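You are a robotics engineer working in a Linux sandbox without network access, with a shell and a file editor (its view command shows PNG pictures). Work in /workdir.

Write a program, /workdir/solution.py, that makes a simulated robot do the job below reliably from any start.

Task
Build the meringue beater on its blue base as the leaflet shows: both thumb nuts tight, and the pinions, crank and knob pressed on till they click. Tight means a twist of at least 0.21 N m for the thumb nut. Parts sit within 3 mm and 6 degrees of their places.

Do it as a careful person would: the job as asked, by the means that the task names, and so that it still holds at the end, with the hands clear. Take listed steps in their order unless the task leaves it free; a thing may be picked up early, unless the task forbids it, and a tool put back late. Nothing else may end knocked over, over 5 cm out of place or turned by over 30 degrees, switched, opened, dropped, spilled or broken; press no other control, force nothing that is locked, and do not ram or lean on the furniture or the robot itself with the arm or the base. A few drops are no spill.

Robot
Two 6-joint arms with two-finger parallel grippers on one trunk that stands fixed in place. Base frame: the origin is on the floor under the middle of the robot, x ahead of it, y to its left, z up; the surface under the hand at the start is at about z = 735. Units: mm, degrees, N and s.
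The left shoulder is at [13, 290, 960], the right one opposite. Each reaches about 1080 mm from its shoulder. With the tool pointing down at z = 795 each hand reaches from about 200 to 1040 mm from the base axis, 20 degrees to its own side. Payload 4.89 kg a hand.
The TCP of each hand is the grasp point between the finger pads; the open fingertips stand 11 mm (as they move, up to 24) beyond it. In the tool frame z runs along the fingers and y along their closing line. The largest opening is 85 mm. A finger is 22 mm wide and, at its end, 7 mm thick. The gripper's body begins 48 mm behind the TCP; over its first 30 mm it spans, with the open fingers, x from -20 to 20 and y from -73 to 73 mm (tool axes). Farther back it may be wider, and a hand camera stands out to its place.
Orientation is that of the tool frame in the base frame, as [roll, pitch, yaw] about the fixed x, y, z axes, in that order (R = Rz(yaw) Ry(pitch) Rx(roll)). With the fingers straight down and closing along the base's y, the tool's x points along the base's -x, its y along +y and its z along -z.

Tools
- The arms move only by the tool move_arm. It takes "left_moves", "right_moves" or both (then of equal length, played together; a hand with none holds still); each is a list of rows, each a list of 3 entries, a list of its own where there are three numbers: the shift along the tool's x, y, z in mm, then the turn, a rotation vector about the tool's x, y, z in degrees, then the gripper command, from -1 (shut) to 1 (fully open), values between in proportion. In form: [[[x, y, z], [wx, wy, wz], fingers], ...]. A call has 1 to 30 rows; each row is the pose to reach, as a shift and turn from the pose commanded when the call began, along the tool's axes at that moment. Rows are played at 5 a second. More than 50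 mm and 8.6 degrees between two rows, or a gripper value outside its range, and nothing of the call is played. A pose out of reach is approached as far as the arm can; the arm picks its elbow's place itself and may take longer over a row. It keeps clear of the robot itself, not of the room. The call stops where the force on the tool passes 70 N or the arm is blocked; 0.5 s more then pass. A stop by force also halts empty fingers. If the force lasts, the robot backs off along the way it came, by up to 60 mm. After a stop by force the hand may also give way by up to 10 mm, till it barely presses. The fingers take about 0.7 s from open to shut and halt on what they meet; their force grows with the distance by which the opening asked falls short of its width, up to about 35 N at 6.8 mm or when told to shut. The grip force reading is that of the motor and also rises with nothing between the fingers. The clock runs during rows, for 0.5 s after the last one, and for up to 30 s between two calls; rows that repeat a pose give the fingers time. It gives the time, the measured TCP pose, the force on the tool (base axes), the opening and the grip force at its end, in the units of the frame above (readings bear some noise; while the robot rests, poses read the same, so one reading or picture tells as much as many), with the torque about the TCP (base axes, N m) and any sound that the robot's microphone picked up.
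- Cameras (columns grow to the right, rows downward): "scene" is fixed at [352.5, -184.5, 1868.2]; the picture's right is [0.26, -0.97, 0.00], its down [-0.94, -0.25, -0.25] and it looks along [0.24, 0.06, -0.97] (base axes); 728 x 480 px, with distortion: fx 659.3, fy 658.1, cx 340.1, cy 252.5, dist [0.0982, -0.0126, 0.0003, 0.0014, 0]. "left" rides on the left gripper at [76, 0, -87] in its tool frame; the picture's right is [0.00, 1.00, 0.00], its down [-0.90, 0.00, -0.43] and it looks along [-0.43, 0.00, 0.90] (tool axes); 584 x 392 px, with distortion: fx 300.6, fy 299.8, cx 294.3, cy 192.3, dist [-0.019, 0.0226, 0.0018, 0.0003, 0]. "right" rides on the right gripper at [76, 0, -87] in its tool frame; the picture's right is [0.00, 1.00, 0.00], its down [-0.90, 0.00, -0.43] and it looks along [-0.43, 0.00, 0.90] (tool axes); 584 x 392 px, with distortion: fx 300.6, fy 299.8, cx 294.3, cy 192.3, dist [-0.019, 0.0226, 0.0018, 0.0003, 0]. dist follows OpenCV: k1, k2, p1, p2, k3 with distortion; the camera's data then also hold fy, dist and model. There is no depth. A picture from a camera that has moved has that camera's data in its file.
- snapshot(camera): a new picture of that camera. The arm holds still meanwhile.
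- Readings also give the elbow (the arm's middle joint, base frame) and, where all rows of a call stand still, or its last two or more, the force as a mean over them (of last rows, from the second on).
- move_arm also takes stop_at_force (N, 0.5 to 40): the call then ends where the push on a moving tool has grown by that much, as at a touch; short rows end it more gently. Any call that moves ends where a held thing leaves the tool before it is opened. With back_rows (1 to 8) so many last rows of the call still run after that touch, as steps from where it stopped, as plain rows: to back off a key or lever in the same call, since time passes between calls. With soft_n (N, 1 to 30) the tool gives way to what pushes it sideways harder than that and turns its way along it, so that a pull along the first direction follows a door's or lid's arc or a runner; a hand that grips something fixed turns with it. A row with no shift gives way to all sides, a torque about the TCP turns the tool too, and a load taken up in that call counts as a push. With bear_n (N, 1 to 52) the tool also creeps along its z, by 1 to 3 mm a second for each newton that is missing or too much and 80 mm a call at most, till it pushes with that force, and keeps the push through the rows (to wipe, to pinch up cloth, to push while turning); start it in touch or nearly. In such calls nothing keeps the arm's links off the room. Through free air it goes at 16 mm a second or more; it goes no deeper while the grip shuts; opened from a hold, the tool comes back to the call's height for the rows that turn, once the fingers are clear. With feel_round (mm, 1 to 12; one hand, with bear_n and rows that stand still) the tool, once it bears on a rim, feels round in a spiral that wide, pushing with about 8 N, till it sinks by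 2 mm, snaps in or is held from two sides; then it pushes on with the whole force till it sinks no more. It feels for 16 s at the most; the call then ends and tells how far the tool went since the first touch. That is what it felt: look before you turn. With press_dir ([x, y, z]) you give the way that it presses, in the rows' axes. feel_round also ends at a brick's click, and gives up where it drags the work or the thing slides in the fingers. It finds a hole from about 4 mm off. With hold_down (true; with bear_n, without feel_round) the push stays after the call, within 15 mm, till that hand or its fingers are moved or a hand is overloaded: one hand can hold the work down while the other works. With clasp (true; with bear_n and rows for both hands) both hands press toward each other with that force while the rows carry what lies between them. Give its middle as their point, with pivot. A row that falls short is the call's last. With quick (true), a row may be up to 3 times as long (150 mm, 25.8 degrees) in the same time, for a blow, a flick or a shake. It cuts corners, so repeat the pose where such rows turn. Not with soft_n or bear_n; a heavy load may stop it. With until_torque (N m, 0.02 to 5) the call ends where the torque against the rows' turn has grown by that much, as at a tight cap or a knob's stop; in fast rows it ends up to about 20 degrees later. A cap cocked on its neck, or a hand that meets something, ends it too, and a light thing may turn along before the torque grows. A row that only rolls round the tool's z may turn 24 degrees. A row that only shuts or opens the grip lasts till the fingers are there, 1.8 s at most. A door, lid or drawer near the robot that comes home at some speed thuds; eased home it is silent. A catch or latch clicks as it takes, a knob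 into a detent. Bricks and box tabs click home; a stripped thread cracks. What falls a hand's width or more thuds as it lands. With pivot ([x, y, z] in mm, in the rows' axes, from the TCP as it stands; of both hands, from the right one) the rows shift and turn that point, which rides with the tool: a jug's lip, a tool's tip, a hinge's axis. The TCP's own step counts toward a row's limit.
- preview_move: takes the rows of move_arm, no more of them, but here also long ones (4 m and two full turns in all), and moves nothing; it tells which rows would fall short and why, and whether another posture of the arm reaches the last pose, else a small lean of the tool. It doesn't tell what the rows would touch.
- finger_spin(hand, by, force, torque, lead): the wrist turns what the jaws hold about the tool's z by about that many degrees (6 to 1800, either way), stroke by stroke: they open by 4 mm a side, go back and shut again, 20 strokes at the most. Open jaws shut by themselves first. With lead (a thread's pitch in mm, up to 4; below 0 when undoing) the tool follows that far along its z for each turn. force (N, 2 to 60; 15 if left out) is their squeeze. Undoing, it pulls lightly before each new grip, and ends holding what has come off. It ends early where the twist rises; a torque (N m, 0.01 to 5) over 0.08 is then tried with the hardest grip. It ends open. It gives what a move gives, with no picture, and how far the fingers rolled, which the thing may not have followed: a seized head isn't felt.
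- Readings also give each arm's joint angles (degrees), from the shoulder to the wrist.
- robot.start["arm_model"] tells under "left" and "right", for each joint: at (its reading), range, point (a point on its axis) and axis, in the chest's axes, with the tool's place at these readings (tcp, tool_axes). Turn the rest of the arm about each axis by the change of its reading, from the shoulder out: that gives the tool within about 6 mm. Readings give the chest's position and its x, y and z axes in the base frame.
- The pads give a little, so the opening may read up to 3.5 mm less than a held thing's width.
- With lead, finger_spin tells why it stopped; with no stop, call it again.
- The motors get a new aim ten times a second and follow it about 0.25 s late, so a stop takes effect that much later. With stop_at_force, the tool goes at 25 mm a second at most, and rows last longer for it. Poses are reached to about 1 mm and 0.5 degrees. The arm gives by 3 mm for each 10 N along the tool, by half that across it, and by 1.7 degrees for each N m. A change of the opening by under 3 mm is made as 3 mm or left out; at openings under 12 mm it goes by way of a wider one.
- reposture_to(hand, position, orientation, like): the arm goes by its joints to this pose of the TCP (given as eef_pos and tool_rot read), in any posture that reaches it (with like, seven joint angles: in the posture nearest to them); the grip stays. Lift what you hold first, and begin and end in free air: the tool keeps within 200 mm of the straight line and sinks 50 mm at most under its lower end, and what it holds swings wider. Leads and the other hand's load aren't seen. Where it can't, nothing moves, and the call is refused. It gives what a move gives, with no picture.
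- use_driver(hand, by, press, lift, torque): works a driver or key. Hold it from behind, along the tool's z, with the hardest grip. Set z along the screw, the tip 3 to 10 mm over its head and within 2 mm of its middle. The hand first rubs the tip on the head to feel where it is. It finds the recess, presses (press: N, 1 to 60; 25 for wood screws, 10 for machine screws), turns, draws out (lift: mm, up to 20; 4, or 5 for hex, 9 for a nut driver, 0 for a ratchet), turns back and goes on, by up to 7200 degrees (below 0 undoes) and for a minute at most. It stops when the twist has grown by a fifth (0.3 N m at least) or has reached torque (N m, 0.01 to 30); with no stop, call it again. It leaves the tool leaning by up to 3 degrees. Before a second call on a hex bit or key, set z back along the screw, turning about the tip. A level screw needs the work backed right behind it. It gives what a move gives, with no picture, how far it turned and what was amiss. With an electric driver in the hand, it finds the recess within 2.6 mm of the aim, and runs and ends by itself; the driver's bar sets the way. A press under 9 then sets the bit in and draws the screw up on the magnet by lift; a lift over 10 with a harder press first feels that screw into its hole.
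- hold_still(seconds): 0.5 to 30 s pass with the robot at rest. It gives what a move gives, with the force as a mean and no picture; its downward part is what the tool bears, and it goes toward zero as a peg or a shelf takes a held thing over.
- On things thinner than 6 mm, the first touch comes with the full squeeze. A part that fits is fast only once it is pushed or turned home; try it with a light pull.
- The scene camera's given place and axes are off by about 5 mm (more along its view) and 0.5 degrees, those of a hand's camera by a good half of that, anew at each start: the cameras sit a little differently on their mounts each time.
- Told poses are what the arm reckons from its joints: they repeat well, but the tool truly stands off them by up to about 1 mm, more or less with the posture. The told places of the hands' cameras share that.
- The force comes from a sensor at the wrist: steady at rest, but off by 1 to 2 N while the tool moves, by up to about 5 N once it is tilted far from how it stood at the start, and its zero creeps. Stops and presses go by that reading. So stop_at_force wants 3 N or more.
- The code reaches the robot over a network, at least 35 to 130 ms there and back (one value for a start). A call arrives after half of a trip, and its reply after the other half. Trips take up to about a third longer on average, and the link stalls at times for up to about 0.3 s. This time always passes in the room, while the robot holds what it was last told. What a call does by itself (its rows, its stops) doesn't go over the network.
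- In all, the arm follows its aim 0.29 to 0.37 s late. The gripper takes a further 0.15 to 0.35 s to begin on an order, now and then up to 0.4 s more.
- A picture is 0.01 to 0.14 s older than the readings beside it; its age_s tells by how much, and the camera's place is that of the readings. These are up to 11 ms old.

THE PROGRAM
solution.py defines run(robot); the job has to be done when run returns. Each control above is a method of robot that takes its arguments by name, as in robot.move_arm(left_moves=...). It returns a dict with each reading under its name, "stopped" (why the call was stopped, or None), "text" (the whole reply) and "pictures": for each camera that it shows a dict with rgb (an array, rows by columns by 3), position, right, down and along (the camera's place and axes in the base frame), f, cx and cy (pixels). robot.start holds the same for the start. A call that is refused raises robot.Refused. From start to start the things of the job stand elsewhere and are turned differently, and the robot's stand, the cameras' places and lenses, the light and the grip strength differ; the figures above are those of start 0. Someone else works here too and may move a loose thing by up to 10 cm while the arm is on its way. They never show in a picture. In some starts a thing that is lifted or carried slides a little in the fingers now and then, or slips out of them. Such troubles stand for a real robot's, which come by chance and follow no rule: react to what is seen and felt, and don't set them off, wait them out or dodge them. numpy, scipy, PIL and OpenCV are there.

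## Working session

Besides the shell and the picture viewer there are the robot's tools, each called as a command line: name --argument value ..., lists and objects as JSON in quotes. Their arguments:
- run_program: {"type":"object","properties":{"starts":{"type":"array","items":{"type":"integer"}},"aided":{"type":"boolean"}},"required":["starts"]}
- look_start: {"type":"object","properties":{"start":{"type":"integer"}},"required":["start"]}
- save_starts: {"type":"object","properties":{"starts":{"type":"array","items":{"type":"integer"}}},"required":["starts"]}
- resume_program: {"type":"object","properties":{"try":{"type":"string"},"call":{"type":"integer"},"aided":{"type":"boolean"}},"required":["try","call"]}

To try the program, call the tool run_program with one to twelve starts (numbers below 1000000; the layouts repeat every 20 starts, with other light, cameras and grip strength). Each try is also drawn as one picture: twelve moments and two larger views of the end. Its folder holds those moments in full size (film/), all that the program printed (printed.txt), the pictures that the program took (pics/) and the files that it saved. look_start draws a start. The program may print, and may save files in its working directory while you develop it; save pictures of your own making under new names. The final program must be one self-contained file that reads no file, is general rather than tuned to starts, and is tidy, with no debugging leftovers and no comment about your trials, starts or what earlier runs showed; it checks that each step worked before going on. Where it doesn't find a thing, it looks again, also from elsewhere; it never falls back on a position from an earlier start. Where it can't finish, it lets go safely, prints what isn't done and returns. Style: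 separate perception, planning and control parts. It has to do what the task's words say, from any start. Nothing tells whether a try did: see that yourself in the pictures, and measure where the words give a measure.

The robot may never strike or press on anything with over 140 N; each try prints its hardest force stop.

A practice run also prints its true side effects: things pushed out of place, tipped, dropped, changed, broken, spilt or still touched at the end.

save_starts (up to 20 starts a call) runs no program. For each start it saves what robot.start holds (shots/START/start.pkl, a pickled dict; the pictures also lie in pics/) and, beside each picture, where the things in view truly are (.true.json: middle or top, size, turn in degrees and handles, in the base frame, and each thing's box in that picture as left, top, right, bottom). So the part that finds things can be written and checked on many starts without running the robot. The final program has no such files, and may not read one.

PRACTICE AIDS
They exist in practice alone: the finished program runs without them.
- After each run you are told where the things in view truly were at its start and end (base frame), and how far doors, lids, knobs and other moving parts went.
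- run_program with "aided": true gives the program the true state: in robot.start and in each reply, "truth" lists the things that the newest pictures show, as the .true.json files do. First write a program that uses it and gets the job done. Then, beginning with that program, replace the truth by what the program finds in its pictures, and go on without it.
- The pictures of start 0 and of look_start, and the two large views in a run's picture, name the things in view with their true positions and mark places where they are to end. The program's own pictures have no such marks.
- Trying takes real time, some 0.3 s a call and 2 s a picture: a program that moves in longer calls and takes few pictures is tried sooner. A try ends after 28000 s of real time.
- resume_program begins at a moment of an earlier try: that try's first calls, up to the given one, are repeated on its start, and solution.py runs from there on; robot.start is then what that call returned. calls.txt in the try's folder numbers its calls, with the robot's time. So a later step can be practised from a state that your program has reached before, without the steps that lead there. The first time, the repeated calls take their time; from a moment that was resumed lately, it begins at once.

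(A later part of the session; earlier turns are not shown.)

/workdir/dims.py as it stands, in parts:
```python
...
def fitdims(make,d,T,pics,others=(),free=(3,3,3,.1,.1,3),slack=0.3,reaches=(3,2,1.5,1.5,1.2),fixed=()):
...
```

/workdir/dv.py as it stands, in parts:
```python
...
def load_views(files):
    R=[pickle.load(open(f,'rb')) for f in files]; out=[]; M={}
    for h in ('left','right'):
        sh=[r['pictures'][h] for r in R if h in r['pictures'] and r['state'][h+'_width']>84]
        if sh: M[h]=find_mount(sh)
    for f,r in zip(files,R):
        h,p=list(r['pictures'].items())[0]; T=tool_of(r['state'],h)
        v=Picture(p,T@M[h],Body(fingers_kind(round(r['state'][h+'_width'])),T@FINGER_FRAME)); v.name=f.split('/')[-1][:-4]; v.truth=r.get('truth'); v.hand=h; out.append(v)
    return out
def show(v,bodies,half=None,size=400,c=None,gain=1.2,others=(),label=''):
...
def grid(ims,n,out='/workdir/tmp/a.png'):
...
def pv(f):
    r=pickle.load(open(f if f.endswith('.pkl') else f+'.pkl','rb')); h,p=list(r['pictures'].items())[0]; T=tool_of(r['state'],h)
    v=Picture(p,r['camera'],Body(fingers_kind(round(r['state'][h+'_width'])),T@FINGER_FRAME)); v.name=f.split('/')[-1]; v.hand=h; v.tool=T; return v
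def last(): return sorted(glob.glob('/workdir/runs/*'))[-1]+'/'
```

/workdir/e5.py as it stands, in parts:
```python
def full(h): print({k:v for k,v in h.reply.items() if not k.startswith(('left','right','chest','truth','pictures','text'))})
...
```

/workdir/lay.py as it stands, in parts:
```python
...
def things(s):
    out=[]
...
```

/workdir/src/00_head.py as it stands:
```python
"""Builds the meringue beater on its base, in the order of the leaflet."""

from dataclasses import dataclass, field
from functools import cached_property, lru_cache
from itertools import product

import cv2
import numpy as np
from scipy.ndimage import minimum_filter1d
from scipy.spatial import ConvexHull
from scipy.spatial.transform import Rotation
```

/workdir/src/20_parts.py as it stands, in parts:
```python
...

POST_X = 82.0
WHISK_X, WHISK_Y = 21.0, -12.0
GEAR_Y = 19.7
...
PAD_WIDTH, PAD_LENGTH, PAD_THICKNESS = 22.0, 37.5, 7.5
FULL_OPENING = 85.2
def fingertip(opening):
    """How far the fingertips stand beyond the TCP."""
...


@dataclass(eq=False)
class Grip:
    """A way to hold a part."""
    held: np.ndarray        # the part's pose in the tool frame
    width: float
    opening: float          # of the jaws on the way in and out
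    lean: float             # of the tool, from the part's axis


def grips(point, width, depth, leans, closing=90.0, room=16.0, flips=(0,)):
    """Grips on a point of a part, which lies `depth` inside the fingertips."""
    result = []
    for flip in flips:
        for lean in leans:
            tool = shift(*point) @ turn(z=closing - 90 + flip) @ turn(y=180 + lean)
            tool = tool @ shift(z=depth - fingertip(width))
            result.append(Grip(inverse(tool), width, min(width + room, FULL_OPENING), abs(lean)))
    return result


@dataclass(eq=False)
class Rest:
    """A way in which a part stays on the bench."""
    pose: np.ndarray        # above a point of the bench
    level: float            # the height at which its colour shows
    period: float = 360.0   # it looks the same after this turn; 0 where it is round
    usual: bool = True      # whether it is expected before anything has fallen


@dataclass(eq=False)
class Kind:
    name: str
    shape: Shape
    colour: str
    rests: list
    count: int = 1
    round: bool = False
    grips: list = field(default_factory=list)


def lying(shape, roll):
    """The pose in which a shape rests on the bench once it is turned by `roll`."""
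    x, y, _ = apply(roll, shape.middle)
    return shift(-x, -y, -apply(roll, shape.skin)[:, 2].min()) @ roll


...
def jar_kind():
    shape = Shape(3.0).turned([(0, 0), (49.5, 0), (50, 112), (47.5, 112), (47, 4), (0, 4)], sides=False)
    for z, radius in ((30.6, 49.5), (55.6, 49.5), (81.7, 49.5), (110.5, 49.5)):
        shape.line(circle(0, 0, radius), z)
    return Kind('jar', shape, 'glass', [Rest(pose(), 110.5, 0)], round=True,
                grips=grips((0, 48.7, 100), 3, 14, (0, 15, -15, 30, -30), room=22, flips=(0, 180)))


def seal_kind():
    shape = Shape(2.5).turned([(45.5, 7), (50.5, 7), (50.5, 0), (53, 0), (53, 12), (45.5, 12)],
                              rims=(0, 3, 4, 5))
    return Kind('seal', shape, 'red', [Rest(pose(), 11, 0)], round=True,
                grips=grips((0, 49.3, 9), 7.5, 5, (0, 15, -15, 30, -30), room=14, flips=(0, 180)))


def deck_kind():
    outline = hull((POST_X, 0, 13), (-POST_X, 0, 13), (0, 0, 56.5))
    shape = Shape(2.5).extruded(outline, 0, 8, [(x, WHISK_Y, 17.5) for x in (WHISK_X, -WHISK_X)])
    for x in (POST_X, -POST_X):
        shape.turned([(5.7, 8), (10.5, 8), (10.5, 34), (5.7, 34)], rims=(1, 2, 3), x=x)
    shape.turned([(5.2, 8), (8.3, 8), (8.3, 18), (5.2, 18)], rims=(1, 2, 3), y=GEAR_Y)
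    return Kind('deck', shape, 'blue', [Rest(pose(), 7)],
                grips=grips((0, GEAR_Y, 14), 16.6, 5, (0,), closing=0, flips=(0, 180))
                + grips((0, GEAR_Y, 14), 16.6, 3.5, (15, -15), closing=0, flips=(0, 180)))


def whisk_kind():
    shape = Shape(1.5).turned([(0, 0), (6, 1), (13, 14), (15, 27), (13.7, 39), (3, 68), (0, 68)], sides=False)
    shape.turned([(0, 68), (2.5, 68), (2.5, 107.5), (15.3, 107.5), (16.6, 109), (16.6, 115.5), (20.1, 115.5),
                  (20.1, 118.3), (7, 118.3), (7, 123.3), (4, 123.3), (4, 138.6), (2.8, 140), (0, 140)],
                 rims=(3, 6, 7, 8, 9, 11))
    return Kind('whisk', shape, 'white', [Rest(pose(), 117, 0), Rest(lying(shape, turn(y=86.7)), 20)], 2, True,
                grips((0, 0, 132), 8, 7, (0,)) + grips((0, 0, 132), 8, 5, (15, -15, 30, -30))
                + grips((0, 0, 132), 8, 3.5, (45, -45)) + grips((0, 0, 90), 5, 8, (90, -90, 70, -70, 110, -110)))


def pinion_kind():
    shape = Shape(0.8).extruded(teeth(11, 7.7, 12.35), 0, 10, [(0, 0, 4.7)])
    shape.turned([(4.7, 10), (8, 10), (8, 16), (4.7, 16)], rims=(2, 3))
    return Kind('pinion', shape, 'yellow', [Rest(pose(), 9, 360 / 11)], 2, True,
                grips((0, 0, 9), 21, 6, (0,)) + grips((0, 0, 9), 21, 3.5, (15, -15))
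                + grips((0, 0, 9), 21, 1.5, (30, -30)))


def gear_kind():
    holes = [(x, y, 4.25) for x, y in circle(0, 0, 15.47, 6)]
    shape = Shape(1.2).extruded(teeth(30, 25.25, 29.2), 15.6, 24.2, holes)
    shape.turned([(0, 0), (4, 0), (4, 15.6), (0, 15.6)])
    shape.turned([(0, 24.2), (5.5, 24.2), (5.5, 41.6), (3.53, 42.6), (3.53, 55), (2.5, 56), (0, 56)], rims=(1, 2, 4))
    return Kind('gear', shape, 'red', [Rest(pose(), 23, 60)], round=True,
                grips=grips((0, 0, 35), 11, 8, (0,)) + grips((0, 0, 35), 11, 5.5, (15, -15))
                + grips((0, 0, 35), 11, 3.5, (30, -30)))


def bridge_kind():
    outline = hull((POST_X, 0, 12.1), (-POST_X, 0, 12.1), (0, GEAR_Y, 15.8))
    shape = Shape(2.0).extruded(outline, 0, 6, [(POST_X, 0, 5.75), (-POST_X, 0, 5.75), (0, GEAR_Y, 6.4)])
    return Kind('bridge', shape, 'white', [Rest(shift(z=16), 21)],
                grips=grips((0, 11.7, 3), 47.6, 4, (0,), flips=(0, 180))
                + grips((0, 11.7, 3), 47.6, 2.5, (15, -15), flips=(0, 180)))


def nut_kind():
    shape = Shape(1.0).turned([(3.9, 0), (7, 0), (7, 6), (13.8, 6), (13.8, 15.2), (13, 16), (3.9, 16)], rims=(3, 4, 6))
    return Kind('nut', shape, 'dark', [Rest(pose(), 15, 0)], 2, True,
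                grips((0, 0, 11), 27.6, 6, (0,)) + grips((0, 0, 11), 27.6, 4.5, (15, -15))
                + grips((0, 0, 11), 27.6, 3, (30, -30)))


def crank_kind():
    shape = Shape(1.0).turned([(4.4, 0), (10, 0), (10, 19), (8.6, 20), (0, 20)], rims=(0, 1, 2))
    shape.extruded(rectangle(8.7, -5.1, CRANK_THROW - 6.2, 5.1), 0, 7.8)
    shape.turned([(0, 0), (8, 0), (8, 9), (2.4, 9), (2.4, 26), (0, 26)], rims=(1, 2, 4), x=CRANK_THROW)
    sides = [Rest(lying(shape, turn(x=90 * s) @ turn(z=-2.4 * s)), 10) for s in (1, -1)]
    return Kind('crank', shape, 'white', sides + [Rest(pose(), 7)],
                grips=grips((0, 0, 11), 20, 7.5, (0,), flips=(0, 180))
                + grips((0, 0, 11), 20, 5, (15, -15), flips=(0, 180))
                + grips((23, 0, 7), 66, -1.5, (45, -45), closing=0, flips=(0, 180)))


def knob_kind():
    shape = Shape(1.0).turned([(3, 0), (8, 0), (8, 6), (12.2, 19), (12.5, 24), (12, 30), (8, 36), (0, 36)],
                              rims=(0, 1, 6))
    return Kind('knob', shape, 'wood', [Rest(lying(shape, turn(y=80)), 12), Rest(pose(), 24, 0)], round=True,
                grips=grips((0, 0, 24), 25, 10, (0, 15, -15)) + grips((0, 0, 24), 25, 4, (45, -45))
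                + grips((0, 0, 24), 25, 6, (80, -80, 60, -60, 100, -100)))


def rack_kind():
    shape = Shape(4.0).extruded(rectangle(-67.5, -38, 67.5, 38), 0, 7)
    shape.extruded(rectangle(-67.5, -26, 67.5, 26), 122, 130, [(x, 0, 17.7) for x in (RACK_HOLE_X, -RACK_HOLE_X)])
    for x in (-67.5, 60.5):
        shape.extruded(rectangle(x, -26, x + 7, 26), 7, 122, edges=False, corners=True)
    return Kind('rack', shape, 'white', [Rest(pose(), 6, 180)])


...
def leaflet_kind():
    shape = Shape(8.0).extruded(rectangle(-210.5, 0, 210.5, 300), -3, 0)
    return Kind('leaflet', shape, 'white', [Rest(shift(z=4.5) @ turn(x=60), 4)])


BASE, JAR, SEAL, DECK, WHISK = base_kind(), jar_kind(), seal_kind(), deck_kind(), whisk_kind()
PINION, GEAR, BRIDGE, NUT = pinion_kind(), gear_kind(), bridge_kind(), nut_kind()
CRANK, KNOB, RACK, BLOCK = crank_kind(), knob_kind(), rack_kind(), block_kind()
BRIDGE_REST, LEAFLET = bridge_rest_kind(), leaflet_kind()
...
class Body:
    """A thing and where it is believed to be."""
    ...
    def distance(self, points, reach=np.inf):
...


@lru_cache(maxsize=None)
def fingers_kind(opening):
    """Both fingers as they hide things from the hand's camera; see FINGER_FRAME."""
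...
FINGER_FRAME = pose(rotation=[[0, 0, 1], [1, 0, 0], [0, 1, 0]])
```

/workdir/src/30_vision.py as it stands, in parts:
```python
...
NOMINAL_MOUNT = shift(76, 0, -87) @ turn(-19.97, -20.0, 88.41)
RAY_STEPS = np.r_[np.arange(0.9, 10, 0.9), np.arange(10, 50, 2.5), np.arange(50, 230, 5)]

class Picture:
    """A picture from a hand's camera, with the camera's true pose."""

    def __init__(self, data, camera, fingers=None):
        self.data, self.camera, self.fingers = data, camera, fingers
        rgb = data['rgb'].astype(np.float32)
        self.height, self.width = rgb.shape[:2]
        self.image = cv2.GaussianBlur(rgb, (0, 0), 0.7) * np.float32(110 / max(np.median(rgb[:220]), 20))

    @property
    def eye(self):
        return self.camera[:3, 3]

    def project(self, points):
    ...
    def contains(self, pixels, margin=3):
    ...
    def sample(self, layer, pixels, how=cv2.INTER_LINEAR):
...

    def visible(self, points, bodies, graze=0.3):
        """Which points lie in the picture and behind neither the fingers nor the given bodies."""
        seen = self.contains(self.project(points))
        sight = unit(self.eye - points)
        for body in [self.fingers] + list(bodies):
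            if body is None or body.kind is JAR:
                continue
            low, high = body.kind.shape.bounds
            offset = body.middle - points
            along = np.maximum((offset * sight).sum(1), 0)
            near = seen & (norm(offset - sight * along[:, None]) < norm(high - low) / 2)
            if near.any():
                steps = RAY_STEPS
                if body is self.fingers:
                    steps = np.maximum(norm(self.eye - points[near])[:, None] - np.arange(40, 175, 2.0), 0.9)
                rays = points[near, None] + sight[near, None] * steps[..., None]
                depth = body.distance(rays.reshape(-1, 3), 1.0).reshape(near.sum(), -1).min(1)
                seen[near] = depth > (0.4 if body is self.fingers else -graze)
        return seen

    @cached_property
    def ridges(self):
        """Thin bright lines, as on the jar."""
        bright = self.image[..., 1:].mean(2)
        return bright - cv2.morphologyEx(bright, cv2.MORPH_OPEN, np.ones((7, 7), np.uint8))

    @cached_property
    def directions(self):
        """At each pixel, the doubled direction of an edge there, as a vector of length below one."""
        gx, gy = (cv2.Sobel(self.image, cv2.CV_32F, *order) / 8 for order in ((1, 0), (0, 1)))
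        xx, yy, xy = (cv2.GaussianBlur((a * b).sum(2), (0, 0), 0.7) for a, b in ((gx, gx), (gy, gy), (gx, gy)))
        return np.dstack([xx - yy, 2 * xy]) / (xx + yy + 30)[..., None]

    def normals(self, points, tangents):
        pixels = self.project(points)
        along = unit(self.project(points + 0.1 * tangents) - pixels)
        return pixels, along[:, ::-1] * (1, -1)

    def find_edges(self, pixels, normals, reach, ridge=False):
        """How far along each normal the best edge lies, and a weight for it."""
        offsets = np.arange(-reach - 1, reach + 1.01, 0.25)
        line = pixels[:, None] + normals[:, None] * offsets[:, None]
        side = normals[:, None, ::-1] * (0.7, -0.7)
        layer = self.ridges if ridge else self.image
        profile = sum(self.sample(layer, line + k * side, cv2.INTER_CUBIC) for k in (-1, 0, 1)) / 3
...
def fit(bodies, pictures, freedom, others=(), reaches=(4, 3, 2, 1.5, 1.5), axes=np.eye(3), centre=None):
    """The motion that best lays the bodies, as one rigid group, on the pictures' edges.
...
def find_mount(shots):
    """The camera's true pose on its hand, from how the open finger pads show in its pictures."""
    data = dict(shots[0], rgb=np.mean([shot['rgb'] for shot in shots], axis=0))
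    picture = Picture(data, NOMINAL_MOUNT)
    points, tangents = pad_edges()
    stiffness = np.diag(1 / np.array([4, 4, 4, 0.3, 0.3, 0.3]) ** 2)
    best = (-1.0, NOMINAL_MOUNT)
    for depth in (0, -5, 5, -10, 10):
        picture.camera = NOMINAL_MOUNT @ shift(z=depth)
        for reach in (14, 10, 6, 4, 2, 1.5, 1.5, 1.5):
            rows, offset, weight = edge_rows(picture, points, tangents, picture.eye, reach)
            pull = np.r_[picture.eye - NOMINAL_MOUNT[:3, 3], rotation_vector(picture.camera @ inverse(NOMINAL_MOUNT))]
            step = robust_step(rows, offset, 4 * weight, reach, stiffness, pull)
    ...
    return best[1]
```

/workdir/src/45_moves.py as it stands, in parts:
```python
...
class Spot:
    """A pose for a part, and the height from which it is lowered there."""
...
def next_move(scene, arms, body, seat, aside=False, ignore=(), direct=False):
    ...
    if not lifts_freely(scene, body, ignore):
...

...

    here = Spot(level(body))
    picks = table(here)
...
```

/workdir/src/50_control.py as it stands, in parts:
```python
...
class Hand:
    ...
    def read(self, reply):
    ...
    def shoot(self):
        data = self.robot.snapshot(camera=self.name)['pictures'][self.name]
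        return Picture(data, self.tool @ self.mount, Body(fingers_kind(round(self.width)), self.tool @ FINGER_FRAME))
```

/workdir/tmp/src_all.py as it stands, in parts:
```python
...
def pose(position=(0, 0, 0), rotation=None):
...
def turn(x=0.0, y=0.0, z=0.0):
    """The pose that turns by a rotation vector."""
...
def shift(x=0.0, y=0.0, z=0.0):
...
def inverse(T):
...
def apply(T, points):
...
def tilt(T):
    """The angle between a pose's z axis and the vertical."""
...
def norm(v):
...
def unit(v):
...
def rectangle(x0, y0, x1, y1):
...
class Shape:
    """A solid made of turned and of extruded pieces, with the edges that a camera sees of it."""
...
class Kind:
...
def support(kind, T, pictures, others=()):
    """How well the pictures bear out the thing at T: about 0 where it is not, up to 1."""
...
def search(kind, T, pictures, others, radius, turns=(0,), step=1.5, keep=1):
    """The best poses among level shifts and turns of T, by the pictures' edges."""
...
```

```bash
cd /workdir && python3 - <<'EOF'
p='src/30_vision.py'; s=open(p).read()
a=s.index('    def visible('); b=s.index('    @cached_property\n    def ridges')
s=s[:a]+'''    @cached_property
    def unmasked(self):
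        """1 at the pixels that the fingers leave free, 0 elsewhere."""
        mask = np.ones((self.height, self.width), np.float32)
        for corners in finger_blocks(self.opening):
            outline = cv2.convexHull(self.project(apply(self.tool, corners)).astype(np.float32))
            cv2.fillConvexPoly(mask, np.round(outline).astype(np.int32), 0)
        return cv2.erode(mask, np.ones((5, 5), np.uint8))

    def visible(self, points, bodies):
        """Which points lie in the picture and behind neither the fingers nor the given bodies."""
        pixels = self.project(points)
        seen = self.contains(pixels) & (self.sample(self.unmasked, pixels[None])[0] > 0.5)
        seen[seen] = in_sight(self.eye, points[seen], bodies)
        return seen

'''+s[b:]
s=s.replace('''class Picture:
    """A picture from a hand's camera, with the camera's true pose."""

    def __init__(self, data, camera, fingers=None):
        self.data, self.camera, self.fingers = data, camera, fingers
''','''def in_sight(eye, points, bodies):
    """Which points have no opaque body between them and the eye."""
    seen, sight = np.ones(len(points), bool), unit(eye - points)
    for body in bodies:
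        if body.kind is JAR:
            continue
        low, high = body.kind.shape.bounds
        offset = body.middle - points
        along = np.maximum((offset * sight).sum(1), 0)
        near = seen & (norm(offset - sight * along[:, None]) < norm(high - low) / 2)
        if near.any():
            rays = points[near, None] + sight[near, None] * RAY_STEPS[:, None]
            seen[near] = body.distance(rays.reshape(-1, 3), 1.0).reshape(near.sum(), -1).min(1) > -0.3
    return seen


class Picture:
    """A picture from a hand's camera, with the camera's true pose."""

    def __init__(self, data, tool, mount, opening):
        self.data, self.tool, self.camera, self.opening = data, tool, tool @ mount, opening
''')
s=s.replace('picture = Picture(data, NOMINAL_MOUNT)','picture = Picture(data, pose(), NOMINAL_MOUNT, FULL_OPENING)')
open(p,'w').write(s)
p='src/20_parts.py'; s=open(p).read()
a=s.index('@lru_cache(maxsize=None)\ndef fingers_kind')
s=s[:a]+'''def finger_blocks(opening):
    """The corners, in the tool frame, of convex blocks that make up the fingers."""
    y, tip = opening / 2, fingertip(opening)
    pad = rectangle(y, tip - PAD_LENGTH, y + PAD_THICKNESS, tip)
    bone = rectangle(y + 6, tip - 40, y + 14, tip - 6)
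    links = [(y - 1, tip - 42), (y + 14, tip - 37), (y + 34, tip - 45), (y / 2 + 54, -66), (y / 2 - 1, -66)]
    return [np.array([(x, side * u, v) for u, v in outline for x in (-half, half)])
            for outline, half in ((pad, PAD_WIDTH / 2), (bone, 8), (links, 19)) for side in (1, -1)]
'''
open(p,'w').write(s)
p='src/50_control.py'; s=open(p).read()
s=s.replace("Picture(data, self.tool @ self.mount, Body(fingers_kind(round(self.width)), self.tool @ FINGER_FRAME))","Picture(data, self.tool, self.mount, self.width)")
open(p,'w').write(s)
p='dv.py'; s=open(p).read()
s=s.replace("Picture(p,T@M[h],Body(fingers_kind(round(r['state'][h+'_width'])),T@FINGER_FRAME))","Picture(p,T,M[h],r['state'][h+'_width'])")
s=s.replace("Picture(p,r['camera'],Body(fingers_kind(round(r['state'][h+'_width'])),T@FINGER_FRAME))","Picture(p,T,inverse(T)@r['camera'],r['state'][h+'_width'])")
open(p,'w').write(s)
p='src/45_moves.py'; s=open(p).read()
s=s.replace('Spot(level(body))','Spot(body.pose)')
open(p,'w').write(s)
EOF
cat > src/35_survey.py <<'EOF'
# ----------------------------------------------------------------------------
# Perception, part 2: finding the bench and the things on it
# ----------------------------------------------------------------------------

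CELL = 2.0
WHOLE_AREA = (200.0, -760.0, 1160.0, 760.0)


def ramp(values, low, high):
    return np.clip((values - low) / (high - low), 0, 1)


def colour_layers(picture, wood):
    """How much each pixel has of each colour, judged against the log colour of the bench's wood."""
    red, green, blue = np.moveaxis(np.log(picture.image + 6) - wood, 2, 0)
    cool, fresh = blue - red, green - red
    blueness = ramp(cool, 0.55, 0.8)
    grey = ramp(cool, 0.2, 0.38) * (1 - blueness)
    return {'blue': blueness, 'red': ramp(-fresh, 0.17, 0.3), 'yellow': ramp(fresh - 0.45 * cool, 0.07, 0.15),
            'grey': grey, 'dark': grey * ramp(-green, 0.1, 0.35), 'white': grey * ramp(green, -0.3, 0.0),
            'foreign': ramp(cool, 0.15, 0.3), 'wood': green, 'glass': picture.ridges / (picture.ridges + 10)}


def wood_colour(picture):
    """The log colour of the bench in a picture: the median of its warmer pixels."""
    pixels = np.log(picture.image[::3, ::3][picture.unmasked[::3, ::3] > 0] + 6)
    cool, fresh = pixels[:, 2] - pixels[:, 0], pixels[:, 1] - pixels[:, 0]
    warm = (cool < -0.33) & (fresh > -0.45) & (np.abs(fresh - 0.42 * cool) < 0.1)
    return np.median(pixels[warm], axis=0) if warm.sum() > 300 else np.median(pixels, axis=0) + (0.2, 0, -0.3)


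class Overview:
    """Pictures laid together on level planes over an area of the bench. Rows run along y."""

    def __init__(self, pictures, area=WHOLE_AREA):
        self.pictures, self.corner = pictures, np.array(area[:2])
        self.blocks = np.ceil((np.array(area[2:]) - self.corner) / (4 * CELL)).astype(int)
        self.layers = [colour_layers(picture, wood_colour(picture)) for picture in pictures]
        self.masks = [picture.unmasked.copy() for picture in pictures]

    def point(self, row, column):
        return self.corner + CELL * (np.array([column, row]) + 0.5)

    def hide(self, body):
        """Leaves out the pixels that show a convex body."""
        for picture, mask in zip(self.pictures, self.masks):
            points = apply(body.pose, body.kind.shape.skin)
            points = points[(points - picture.eye) @ picture.camera[:3, 2] > 30]
            if len(points) > 2:
                outline = cv2.convexHull(picture.project(points).astype(np.float32))
                cv2.fillConvexPoly(mask, np.round(outline).astype(np.int32), 0)

    def plane(self, colour, level):
        """The mean of a colour over the pictures at a height, and where any picture shows that plane."""
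        x, y = np.meshgrid(*(self.corner[i] + 4 * CELL * (np.arange(self.blocks[i]) + 0.5) for i in (0, 1)))
        points = np.dstack([x, y, np.full_like(x, BENCH_Z + level)])
        total, weights = 0.0, 1e-6
        for picture, layers, mask in zip(self.pictures, self.layers, self.masks):
            sight = picture.eye - points
            worth = (400 / norm(sight)) ** 2 * unit(sight)[..., 2].clip(0, 1) ** 2 * (sight @ picture.camera[:3, 2] < 0)
            pixels, worth = (cv2.resize(a.astype(np.float32), None, fx=4, fy=4) for a in (picture.project(points), worth))
            weight = worth * picture.contains(pixels) * (picture.sample(mask, pixels) > 0.9)
            values = picture.sample(layers[colour], pixels)
            if colour == 'wood':
                values = off_grain(values)
            total, weights = total + weight * values, weights + weight
        return (total / weights).astype(np.float32), weights > 0.02


def off_grain(brightness):
    """How far the brightness departs from that of the wood's grain, which runs down the columns."""
    coarse = cv2.resize(brightness, None, fx=1, fy=0.25, interpolation=cv2.INTER_AREA)
    grain = cv2.resize(median_filter(coarse, size=(15, 1)), brightness.shape[::-1])
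    return np.clip((brightness - grain) / 0.2, -1, 1)


@dataclass
class Bench:
    """The corners of the bench's top. Walls may stand at its sides and its back."""
    low: np.ndarray
    high: np.ndarray

    def to_edge(self, points):
        return np.minimum(points[..., :2] - self.low, self.high - points[..., :2]).min(-1)

    def to_walls(self, points):
        return np.minimum(points[..., 1] - self.low[1], (self.high - points[..., :2]).min(-1)) + 12


def find_bench(overview):
    foreign, seen = overview.plane('foreign', 0)
    wood = seen & (foreign < 0.5)
    limits = []
    for axis in (0, 1):
        kept = wood.sum(axis) >= 0.2 * seen.sum(axis)
        runs, _ = label(kept)
        inside = np.flatnonzero(runs == np.bincount(runs, wood.sum(axis) * kept).argmax())
        limits.append(inside[[0, -1]])
    return Bench(*(overview.point(row, column) for column, row in zip(*limits)))


@lru_cache(maxsize=None)
def stencil(kind, rest):
    """Weights that add up the colour on a resting thing and take off the colour round it."""
    reach = norm(apply(rest.pose, kind.shape.skin)[:, :2]).max() + 12
    span = np.arange(-int(reach / CELL), int(reach / CELL) + 1) * CELL
    x, y = np.meshgrid(span, span)
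    body = Body(kind, rest.pose)
    gap = np.min([body.distance(np.c_[x.ravel(), y.ravel(), np.full(x.size, rest.level + dz)]) for dz in (-2, 0, 1)], 0)
    inside = (gap < 0.4).reshape(x.shape).astype(np.float32)
    apart = cv2.distanceTransform((inside == 0).astype(np.uint8), cv2.DIST_L2, 5) * CELL
    around = ((apart > 2.5) & (apart < 9)).astype(np.float32)
    return inside / inside.sum() - around / around.sum()


def candidates(overview, kind, rest, count):
    """Poses at which the colours suggest a thing that rests in the given way, with their scores."""
    plane, _ = overview.plane(kind.colour, rest.level)
    weights = stencil(kind, rest)
    middle = (len(weights) - 1) / 2
    step = np.clip(np.degrees(3.5 / middle), 4, 20)
    turns = np.arange(0, rest.period, step) if rest.period > 60 else [0]
    best, angle = np.full((2, *plane.shape), -1, np.float32), np.zeros((2, *plane.shape))
    for degrees in turns:
        turned = cv2.warpAffine(weights, cv2.getRotationMatrix2D((middle, middle), -degrees, 1), weights.shape)
        score, half = cv2.filter2D(plane, -1, turned, borderType=cv2.BORDER_CONSTANT), int(degrees >= 180)
        angle[half][score > best[half]] = degrees
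        best[half] = np.maximum(best[half], score)
    found = []
    for _ in range(count):
        half, row, column = np.unravel_index(best.argmax(), best.shape)
        T = shift(*overview.point(row, column), BENCH_Z) @ turn(z=angle[half, row, column]) @ rest.pose
        found.append((float(best.max()), T))
        best[half, max(row - 9, 0):row + 10, max(column - 9, 0):column + 10] = -1
    return found
EOF
sed -i 's/from scipy.ndimage import minimum_filter1d/from scipy.ndimage import label, median_filter, minimum_filter1d/' src/00_head.py
sed -i 's/^POST_X = 82.0/BENCH_Z = 735.0\nPOST_X = 82.0/' src/20_parts.py
cat > s1.py <<'EOF'
from dv import *
import sys
ims=[]
for s in map(int,sys.argv[1:]):
    V=load_views([f'runs/004_start{s}/{n}.pkl' for n in ('left0','left1','right0','right1')]); t=time.time()
    O=Overview(V); print(find_bench(O),time.time()-t)
    f=lambda c,l:O.plane(c,l)[0]
    a=np.dstack([f('blue',10)+f('grey',10)*.5,f('yellow',9)+f('grey',10)*.5,f('red',12)+f('yellow',9)+f('grey',10)*.5])
    b=np.dstack([f('wood',15)*.5+.5]*3); c=np.dstack([f('glass',110.5),f('white',117)*.4,f('glass',110.5)])*1.5
    ims+=[np.clip(x.transpose(1,0,2)[::-1,::-1][40:,110:-90]*255,0,255).astype(np.uint8) for x in (a,b,c)]; print(time.time()-t)
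grid(ims,3)
EOF
python3 s1.py 1 8
```

```text
Bench(low=array([ 337., -679.]), high=array([1133.,  759.])) 0.1614840030670166
0.8680574893951416
Bench(low=array([ 387., -679.]), high=array([1159.,  759.])) 0.12545204162597656
0.735450029373169
```

View /workdir/tmp/a.png

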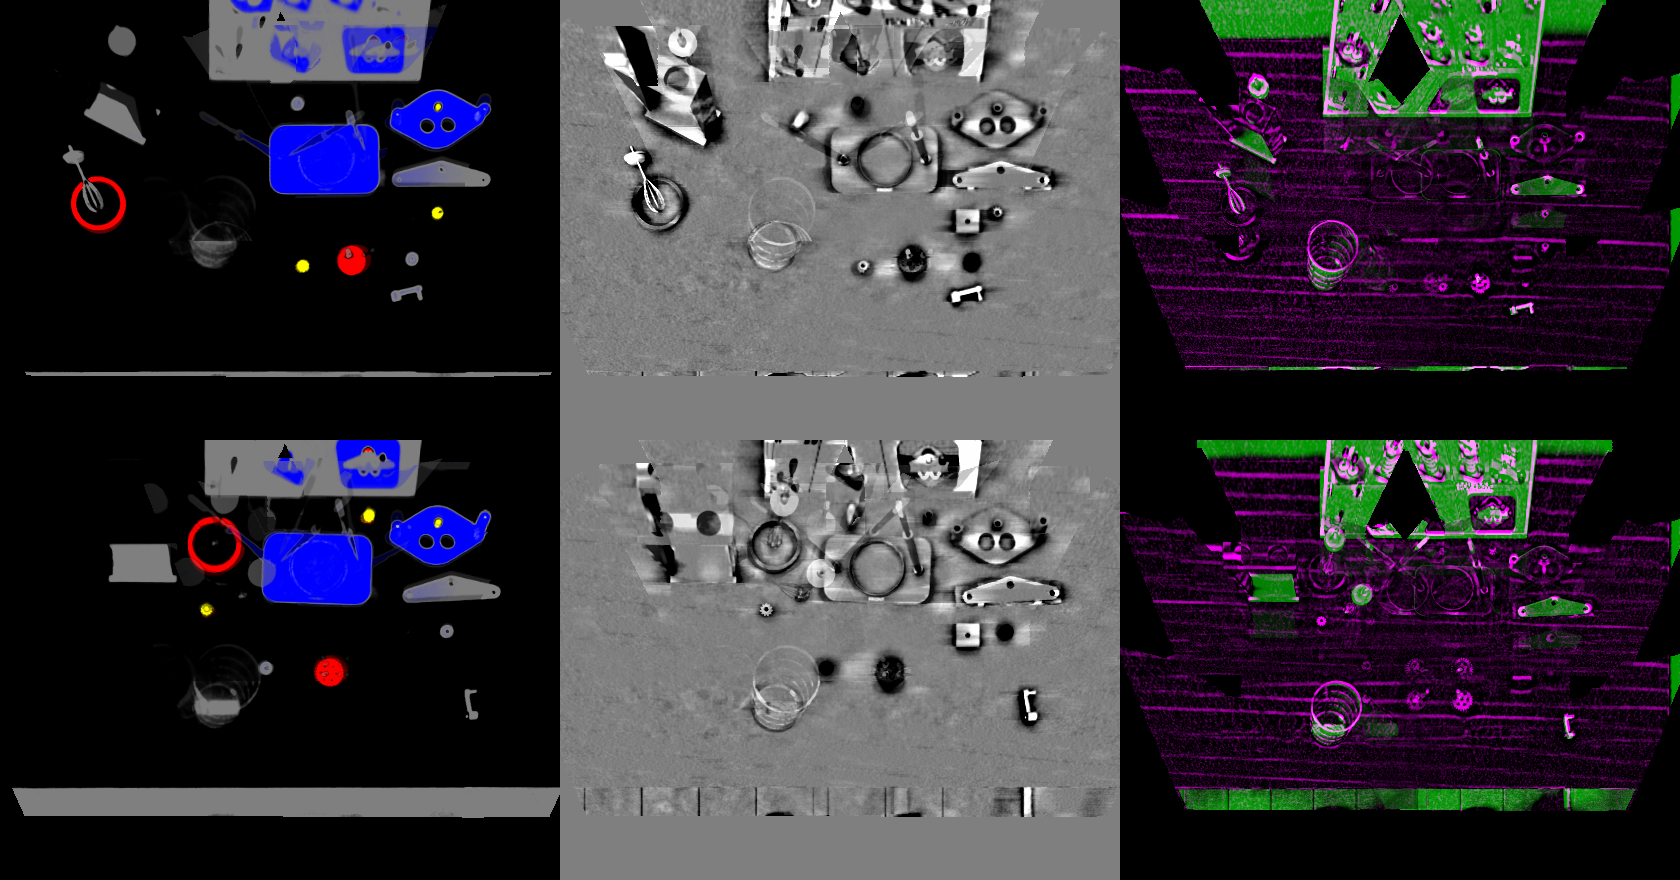

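```bash
cd /workdir && cat > d3.py <<'EOF'
from dims import *
vs={v.name:v for v in load_views(sorted(glob.glob('runs/003_start0/*.pkl')))}
P=[vs['knob_top'],vs['knob_a']]; res=[]
for T in search(KNOB,shift(816,394,735)@KNOB.rests[0].pose,P,[],6,np.arange(0,360,10),keep=3):
    T=fit([Body(KNOB,T)],P,np.array([5,5,1,2,2,10]))@T; res.append((support(KNOB,T,P),T))
T=max(res,key=lambda r:r[0])[1]
grid([show(p,[],25,450,c=(816,394,746)) for p in P]+[show(p,[Body(KNOB,T)],25,450,c=(816,394,746)) for p in P],4); print(T)
EOF
python3 d3.py
```

```text
[[ -0.12  -0.59  -0.8  831.  ]
 [  0.09  -0.8    0.59 383.  ]
 [ -0.99   0.     0.15 743.62]
 [  0.     0.     0.     1.  ]]
```

View /workdir/tmp/a.png

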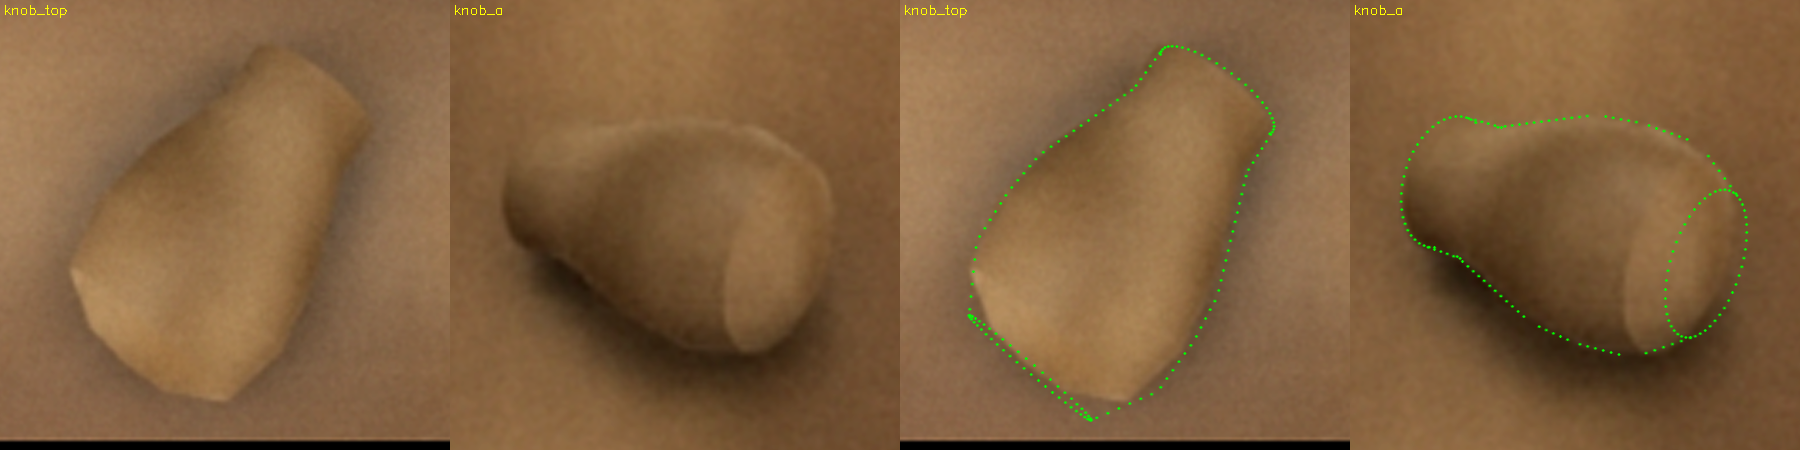

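```bash
cd /workdir && cat >> d3.py <<'EOF'
def make(d):
    globals().update(d)
    s=Shape(1.01).turned([(3,0),(r0,0),(r1,5.6),(r2,18),(r3,25),(r4,z4),(r5,35.3),(0,36)],rims=(1,5))
    return Kind('knob',s,'wood',[])
d,T,K=fitdims(make,dict(r0=7.8,r1=7.8,r2=11.6,r3=12.3,r4=10.5,z4=32.5,r5=6),T,P,free=(2,2,1,2,2,5),reaches=(4,3,2,2,1.5,1.5))
print(tilt(T),support(K,T,P))
grid([show(p,[],25,450,c=(816,394,746)) for p in P]+[show(p,[Body(K,T)],25,450,c=(816,394,746)) for p in P],4)
EOF
python3 d3.py | tail -3
```

```text
r0=8.40(0.12) r1=8.05(0.13) r2=11.63(0.14) r3=12.48(0.12) r4=10.49(0.08) z4=32.07(0.14) r5=3.95(0.50)
pose [830.66 383.61 744.15] [-97.46  32.46 112.8 ] res 0.27 offs 0.09
81.7024429404192 0.4304792244106877
```

View /workdir/tmp/a.png

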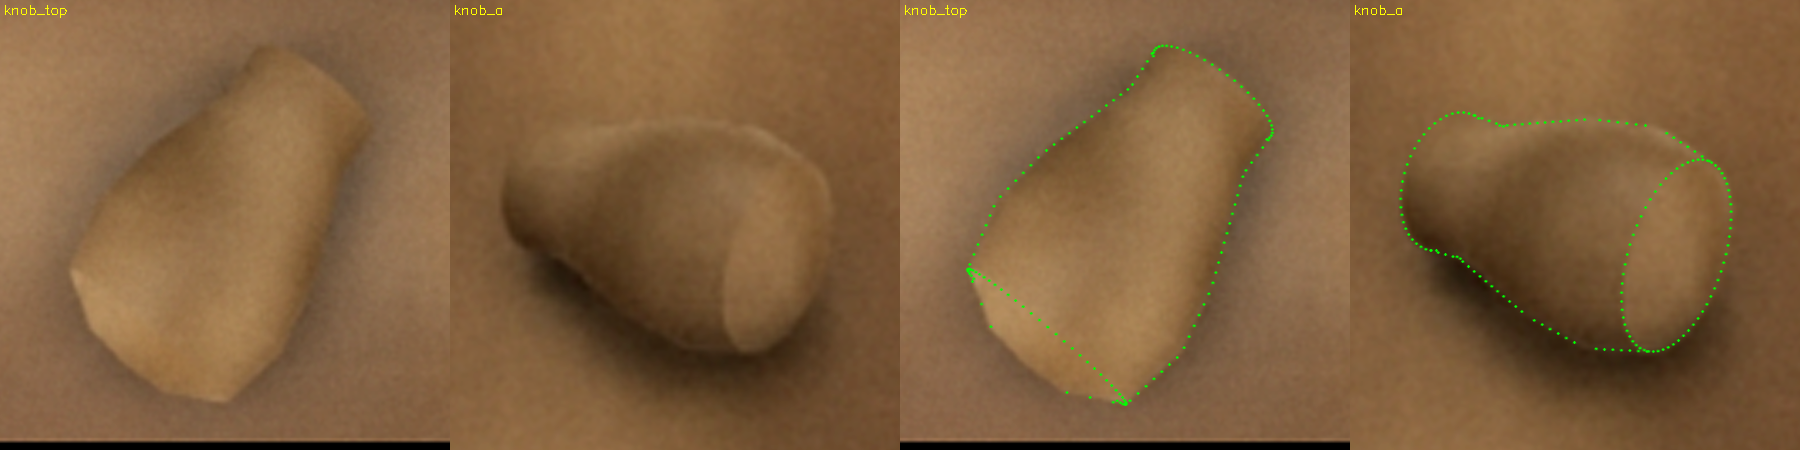

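```bash
cd /workdir && python3 - <<'EOF'
p='src/20_parts.py'; s=open(p).read()
def rep(a,b):
    global s
    assert a in s,a
    s=s.replace(a,b)
a=s.index('@dataclass(eq=False)\nclass Grip'); b=s.index('def lying(')
s=s[:a]+'''@dataclass(eq=False)
class Grip:
    """A way to hold a part."""
    held: np.ndarray        # the part's pose in the tool frame
    width: float
    opening: float          # of the jaws on the way in and out
    lean: float             # of the tool, from the part's axis
    risk: float


def grips(point, width, depths, closing=90.0, room=16.0, flips=(0,), risk=0.0):
    """Grips on a point of a part. depths: for each lean, how far the point lies inside the fingertips."""
    result = []
    for flip, (lean, depth) in product(flips, depths.items()):
        for signed in sorted({lean, -lean}):
            tool = shift(*point) @ turn(z=closing - 90 + flip) @ turn(y=180 + signed)
            tool = tool @ shift(z=depth - fingertip(width))
            result.append(Grip(inverse(tool), width, min(width + room, FULL_OPENING), lean, risk))
    return result


@dataclass(eq=False)
class Rest:
    """A way in which a part stays on the bench."""
    pose: np.ndarray        # above a point of the bench
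    level: float            # the height at which its colour shows
    period: float = 360.0   # it looks the same after this turn; 0 where it is round
    risk: float = None      # of setting it down this way; None where that is never done


@dataclass(eq=False)
class Kind:
    name: str
    shape: Shape
    colour: str
    rests: list
    count: int = 1
    round: bool = False
    grips: list = field(default_factory=list)


'''+s[b:]
rep('''[Rest(pose(), 110.5, 0)], round=True,
                grips=grips((0, 48.7, 100), 3, 14, (0, 15, -15, 30, -30), room=22, flips=(0, 180)))''','''[Rest(pose(), 110.5, 0, 0)], round=True,
                grips=grips((0, 48.1, 100), 4, {0: 14, 15: 14, 30: 14}, room=22, flips=(0, 180)))''')
rep('''[Rest(pose(), 11, 0)], round=True,
                grips=grips((0, 49.3, 9), 7.5, 5, (0, 15, -15, 30, -30), room=14, flips=(0, 180)))''','''[Rest(pose(), 11, 0, 0)], round=True,
                grips=grips((0, 48.6, 9), 8.8, {0: 6.5, 15: 4.5}, room=13, flips=(0, 180)))''')
rep('''[Rest(pose(), 7)],
                grips=grips((0, GEAR_Y, 14), 16.6, 5, (0,), closing=0, flips=(0, 180))
                + grips((0, GEAR_Y, 14), 16.6, 3.5, (15, -15), closing=0, flips=(0, 180)))''','''[Rest(pose(), 7, risk=0)],
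                grips=grips((0, WHISK_Y, 4), 14.5, {0: 2.5}, closing=0, room=9, flips=(0, 180))
                + grips((0, GEAR_Y, 14), 16.6, {0: 4.5, 20: 1}, flips=(0, 180), risk=6))''')
rep('''[Rest(pose(), 117, 0), Rest(lying(shape, turn(y=86.7)), 20)], 2, True,
                grips((0, 0, 132), 8, 7, (0,)) + grips((0, 0, 132), 8, 5, (15, -15, 30, -30))
                + grips((0, 0, 132), 8, 3.5, (45, -45)) + grips((0, 0, 90), 5, 8, (90, -90, 70, -70, 110, -110)))''','''[Rest(pose(), 117, 0, 2), Rest(lying(shape, turn(y=86.7)), 20, risk=1)],
                2, True, grips((0, 0, 132), 8, {0: 7, 15: 6, 30: 3.8, 42: 1.9})
                + grips((0, 0, 88), 5, {87: 12, 107: 11}, risk=1))''')
rep('''[Rest(pose(), 9, 360 / 11)], 2, True,
                grips((0, 0, 9), 21, 6, (0,)) + grips((0, 0, 9), 21, 3.5, (15, -15))
                + grips((0, 0, 9), 21, 1.5, (30, -30)))''','''[Rest(pose(), 9, 360 / 11, 0)], 2, True,
                grips((0, 0, 9), 21, {0: 7, 15: 4.5, 30: 2}))''')
rep('''[Rest(pose(), 23, 60)], round=True,
                grips=grips((0, 0, 35), 11, 8, (0,)) + grips((0, 0, 35), 11, 5.5, (15, -15))
                + grips((0, 0, 35), 11, 3.5, (30, -30)))''','''[Rest(pose(), 23, 60, 4)], round=True,
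                grips=grips((0, 0, 35), 11, {0: 8.5, 15: 6, 30: 3.8}))''')
rep('''[Rest(shift(z=16), 21)],
                grips=grips((0, 11.7, 3), 47.6, 4, (0,), flips=(0, 180))
                + grips((0, 11.7, 3), 47.6, 2.5, (15, -15), flips=(0, 180)))''','''[Rest(shift(z=16), 21), Rest(pose(), 5, risk=0)],
                grips=grips((0, 11.7, 3), 47.6, {0: 5, 15: 3}, flips=(0, 180))
                + grips((0, 11.7, 3), 47.6, {0: 1.8}, flips=(0, 180), risk=2))''')
rep('''[Rest(pose(), 15, 0)], 2, True,
                grips((0, 0, 11), 27.6, 6, (0,)) + grips((0, 0, 11), 27.6, 4.5, (15, -15))
                + grips((0, 0, 11), 27.6, 3, (30, -30)))''','''[Rest(pose(), 15, 0, 0)], 2, True,
                grips((0, 0, 11), 27.6, {0: 8, 15: 6, 30: 4}))''')
rep("turn(z=-2.4 * s)), 10) for","turn(z=-2.4 * s)), 10, risk=1) for")
rep('''    return Kind('crank', shape, 'white', sides + [Rest(pose(), 7)],
                grips=grips((0, 0, 11), 20, 7.5, (0,), flips=(0, 180))
                + grips((0, 0, 11), 20, 5, (15, -15), flips=(0, 180))
                + grips((23, 0, 7), 66, -1.5, (45, -45), closing=0, flips=(0, 180)))''','''    return Kind('crank', shape, 'grey', sides + [Rest(pose(), 7, risk=0)],
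                grips=grips((0, 0, 11), 20, {0: 8.5, 15: 6}, flips=(0, 180))
                + grips((0, 0, 13.6), 20, {40: 0}, closing=0, room=12, flips=(0, 180), risk=1)
                + grips((0, 0, 20), 20, {90: 7.5}, closing=0, room=12, flips=(0, 180), risk=1))''')
a=s.index('def knob_kind'); b=s.index('def rack_kind')
s=s[:a]+'''def knob_kind():
    shape = Shape(1.0).turned([(3, 0), (8.3, 0), (8, 5.8), (11.65, 18), (12.5, 25), (10.5, 32.1), (5, 35.3), (0, 36)],
                              rims=(0, 1, 5))
    return Kind('knob', shape, 'wood', [Rest(lying(shape, turn(y=81.5)), 13, risk=1), Rest(pose(), 25, 0, 3)],
                round=True, grips=grips((0, 0, 24), 25, {0: 12, 20: 9, 40: 4.6, 55: 6.5, 82: 10, 105: 7}))


'''+s[b:]
rep("Kind('bridge', shape, 'white'","Kind('bridge', shape, 'grey'")
rep("Kind('rack', shape, 'white'","Kind('rack', shape, 'grey'")
rep("Kind('leaflet', shape, 'white', [Rest(shift(z=4.5) @ turn(x=60), 4)])","Kind('leaflet', shape, 'foreign', [Rest(shift(z=4.5) @ turn(x=60), 4)])")
open(p,'w').write(s)

p='src/35_survey.py'; s=open(p).read()
rep("""            'foreign': ramp(cool, 0.15, 0.3), 'wood': green, 'glass': picture.ridges / (picture.ridges + 10)}""",
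"""            'foreign': ramp(cool, 0.15, 0.3), 'glass': picture.ridges / (picture.ridges + 10),
            'wood': np.dstack([green, ramp(np.abs(cool), 0.3, 0.15) * ramp(np.abs(fresh), 0.2, 0.12)])}""")
rep("values = off_grain(values)","values = off_grain(values[..., 0]) * values[..., 1]")
rep(".min(-1)) + 12",".min(-1)) + 8")
s+='''

def nearest_pictures(pictures, body, others, count=3):
    """The pictures that show most of a body."""
    skin = apply(body.pose, body.kind.shape.skin[::len(body.kind.shape.skin) // 40 + 1])
    worth = np.array([picture.visible(skin, others).mean() / norm(picture.eye - body.middle) for picture in pictures])
    return [pictures[i] for i in np.argsort(-worth)[:count] if worth[i] > 0.25 * worth.max()]


def settle(kind, T, pictures, others, radius=6.0, turns=(0,)):
    """The pose near T at which a thing on the bench best fits the pictures, and its support."""
    sway = 2.0 if kind.round and tilt(T) > 20 else 0.2
    fits = []
    for guess in search(kind, T, pictures, others, radius, turns, keep=2):
        fitted = fit([Body(kind, guess)], pictures, np.array([4, 4, 0.15, sway / 10, sway / 10, 6]), others) @ guess
        fits.append((support(kind, fitted, pictures, others), fitted))
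    return max(fits, key=lambda result: result[0])


def overlaps(body, others, depth=3.0):
    """Whether a body would lie in another one."""
    for other in others:
        for a, b in ((body, other), (other, body)):
            if (b.distance(apply(a.pose, a.kind.shape.skin), 0) < 0.5).mean() > 0.12:
                return True
    return False


def detect(overview, kind, others):
    """Poses at which a thing of this kind may be, with a score for each, the best first."""
    rough = [(score, T, rest) for rest in kind.rests for score, T in candidates(overview, kind, rest, 6)]
    rough = sorted((item for item in rough if not overlaps(Body(kind, item[1]), others)), key=lambda item: -item[0])
    found = []
    for score, T, rest in rough[:7]:
        pictures = nearest_pictures(overview.pictures, Body(kind, T), others)
        if score < 0.4 * rough[0][0] and len(found) >= kind.count or not pictures:
            continue
        span = np.degrees(4 / (len(stencil(kind, rest)) * CELL / 2))
        turns = np.linspace(-2 * span, 2 * span, 5) if rest.period > 60 else np.arange(0, rest.period or 1, 6)
        backing, T = settle(kind, T, pictures, others, turns=turns)
        found.append((score + backing, T, score, backing))
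    return sorted(found, key=lambda item: -item[0])
'''
open(p,'w').write(s)
EOF
cat > s2.py <<'EOF'
from dv import *
import sys
from lay import things
NAMES={'base':'beater base','jar':'beater jar','seal':'jar seal','deck':'gear deck','whisk':'beater whisk','gear':'red drive gear','bridge':'gear bridge','pinion':'brass pinion','nut':'thumb nut','crank':'beater crank','knob':'wooden crank knob','rack':'whisk rack','leaflet':'leaflet','block':'gear block','bridge rest':'bridge rest'}
for s in map(int,sys.argv[1:]):
    V=load_views([f'runs/004_start{s}/{n}.pkl' for n in ('left0','left1','right0','right1')]); t=time.time()
    tr=things(s)+[x for v in V for x in v.truth or []]
    O=Overview(V); B=[]; out=''
    for kind in (LEAFLET,BASE,DECK,RACK,SEAL,GEAR,BRIDGE,JAR,WHISK,NUT,PINION,CRANK,BLOCK,KNOB):
        F=detect(O,kind,B); n=0; out+=f' {kind.name}:'
        for _,T,sc,sup in F:
            b=Body(kind,T)
            if overlaps(b,B): continue
            e=min([norm(b.middle[:2]-x['centre'][:2]) for x in tr if x['name']==NAMES[kind.name]] or [-1])
            if n<kind.count:
                B.append(b); out+=f'{sc*100:.0f}/{sup*100:.0f}'+(f'!{e:.0f}' if abs(e)>3 else '')+','
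                if kind in (LEAFLET,RACK): O.hide(b)
            elif n==kind.count: out+=f'({sc*100:.0f}/{sup*100:.0f})'
            n+=1
    print(s,f'{time.time()-t:.0f}s',out,flush=True)
EOF
python3 s2.py 0 1 2 & python3 s2.py 5 8 11; wait
```

```text
0 18s  leaflet:52/69!702,(52/56) base:89/75, deck:84/77, rack:58/12!1018,(50/4) seal:86/87, gear:85/12, bridge:84/91,(63/49) jar:46/39, whisk:73/66,48/22!131,(56/6) nut:74/81,65/55,(62/52) pinion:88/24,87/25,(45/5) crank:73/55,(72/37) block:86/67,(45/16) knob:87/32!113,(66/17)
5 19s  leaflet:40/75, base:89/74, deck:82/75,(44/35) rack:83/61,(61/36) seal:73/63, gear:76/18, bridge:76/88,(56/54) jar:32/37, whisk:94/72,70/13!103,(52/22) nut:80/78,77/76,(38/19) pinion:87/25,83/29, crank:75/42,(59/24) block:104/72,(48/22) knob:62/45,(51/3)
1 18s  leaflet:50/78, base:85/70, deck:83/73,(35/26) rack:58/63,(55/46) seal:87/83, gear:77/14, bridge:77/90,(64/41) jar:43/42, whisk:90/65,63/7!878,(65/4) nut:81/73,75/71,(52/22) pinion:87/25,80/18, crank:83/51,(65/32) block:106/74,(54/10) knob:97/41,(63/19)
8 18s  leaflet:40/76, base:88/71, deck:83/75,(46/33) rack:85/63,(70/28) seal:76/78, gear:76/19, bridge:89/88,(67/54) jar:49/42, whisk:93/69,62/64,(51/21) nut:81/80,80/80,(46/9) pinion:83/14,68/25, crank:78/45,(62/23) block:120/76, knob:41/12!356,
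2 18s  leaflet:49/71,(49/56) base:88/74, deck:78/74,(43/30) rack:72/57,(60/24) seal:75/77, gear:80/17, bridge:64/88,(52/30) jar:39/41, whisk:90/76,94/72,(61/19) nut:76/81,76/81,(37/21) pinion:86/26,85/27, crank:67/44,(56/26) block:103/70, knob:93/55,(40/18)
11 18s  leaflet:40/70,(39/60) base:88/74, deck:80/74,(44/28) rack:73/57,(55/43) seal:71/82, gear:80/17, bridge:87/86,(70/59) jar:35/33,(15/22) whisk:96/57,45/48!609,(67/10) nut:79/77,76/76,(36/16) pinion:78/21,65/4!5, crank:78/45!6,(57/9) block:79/63,(36/22) knob:59/32,(40/13)
```

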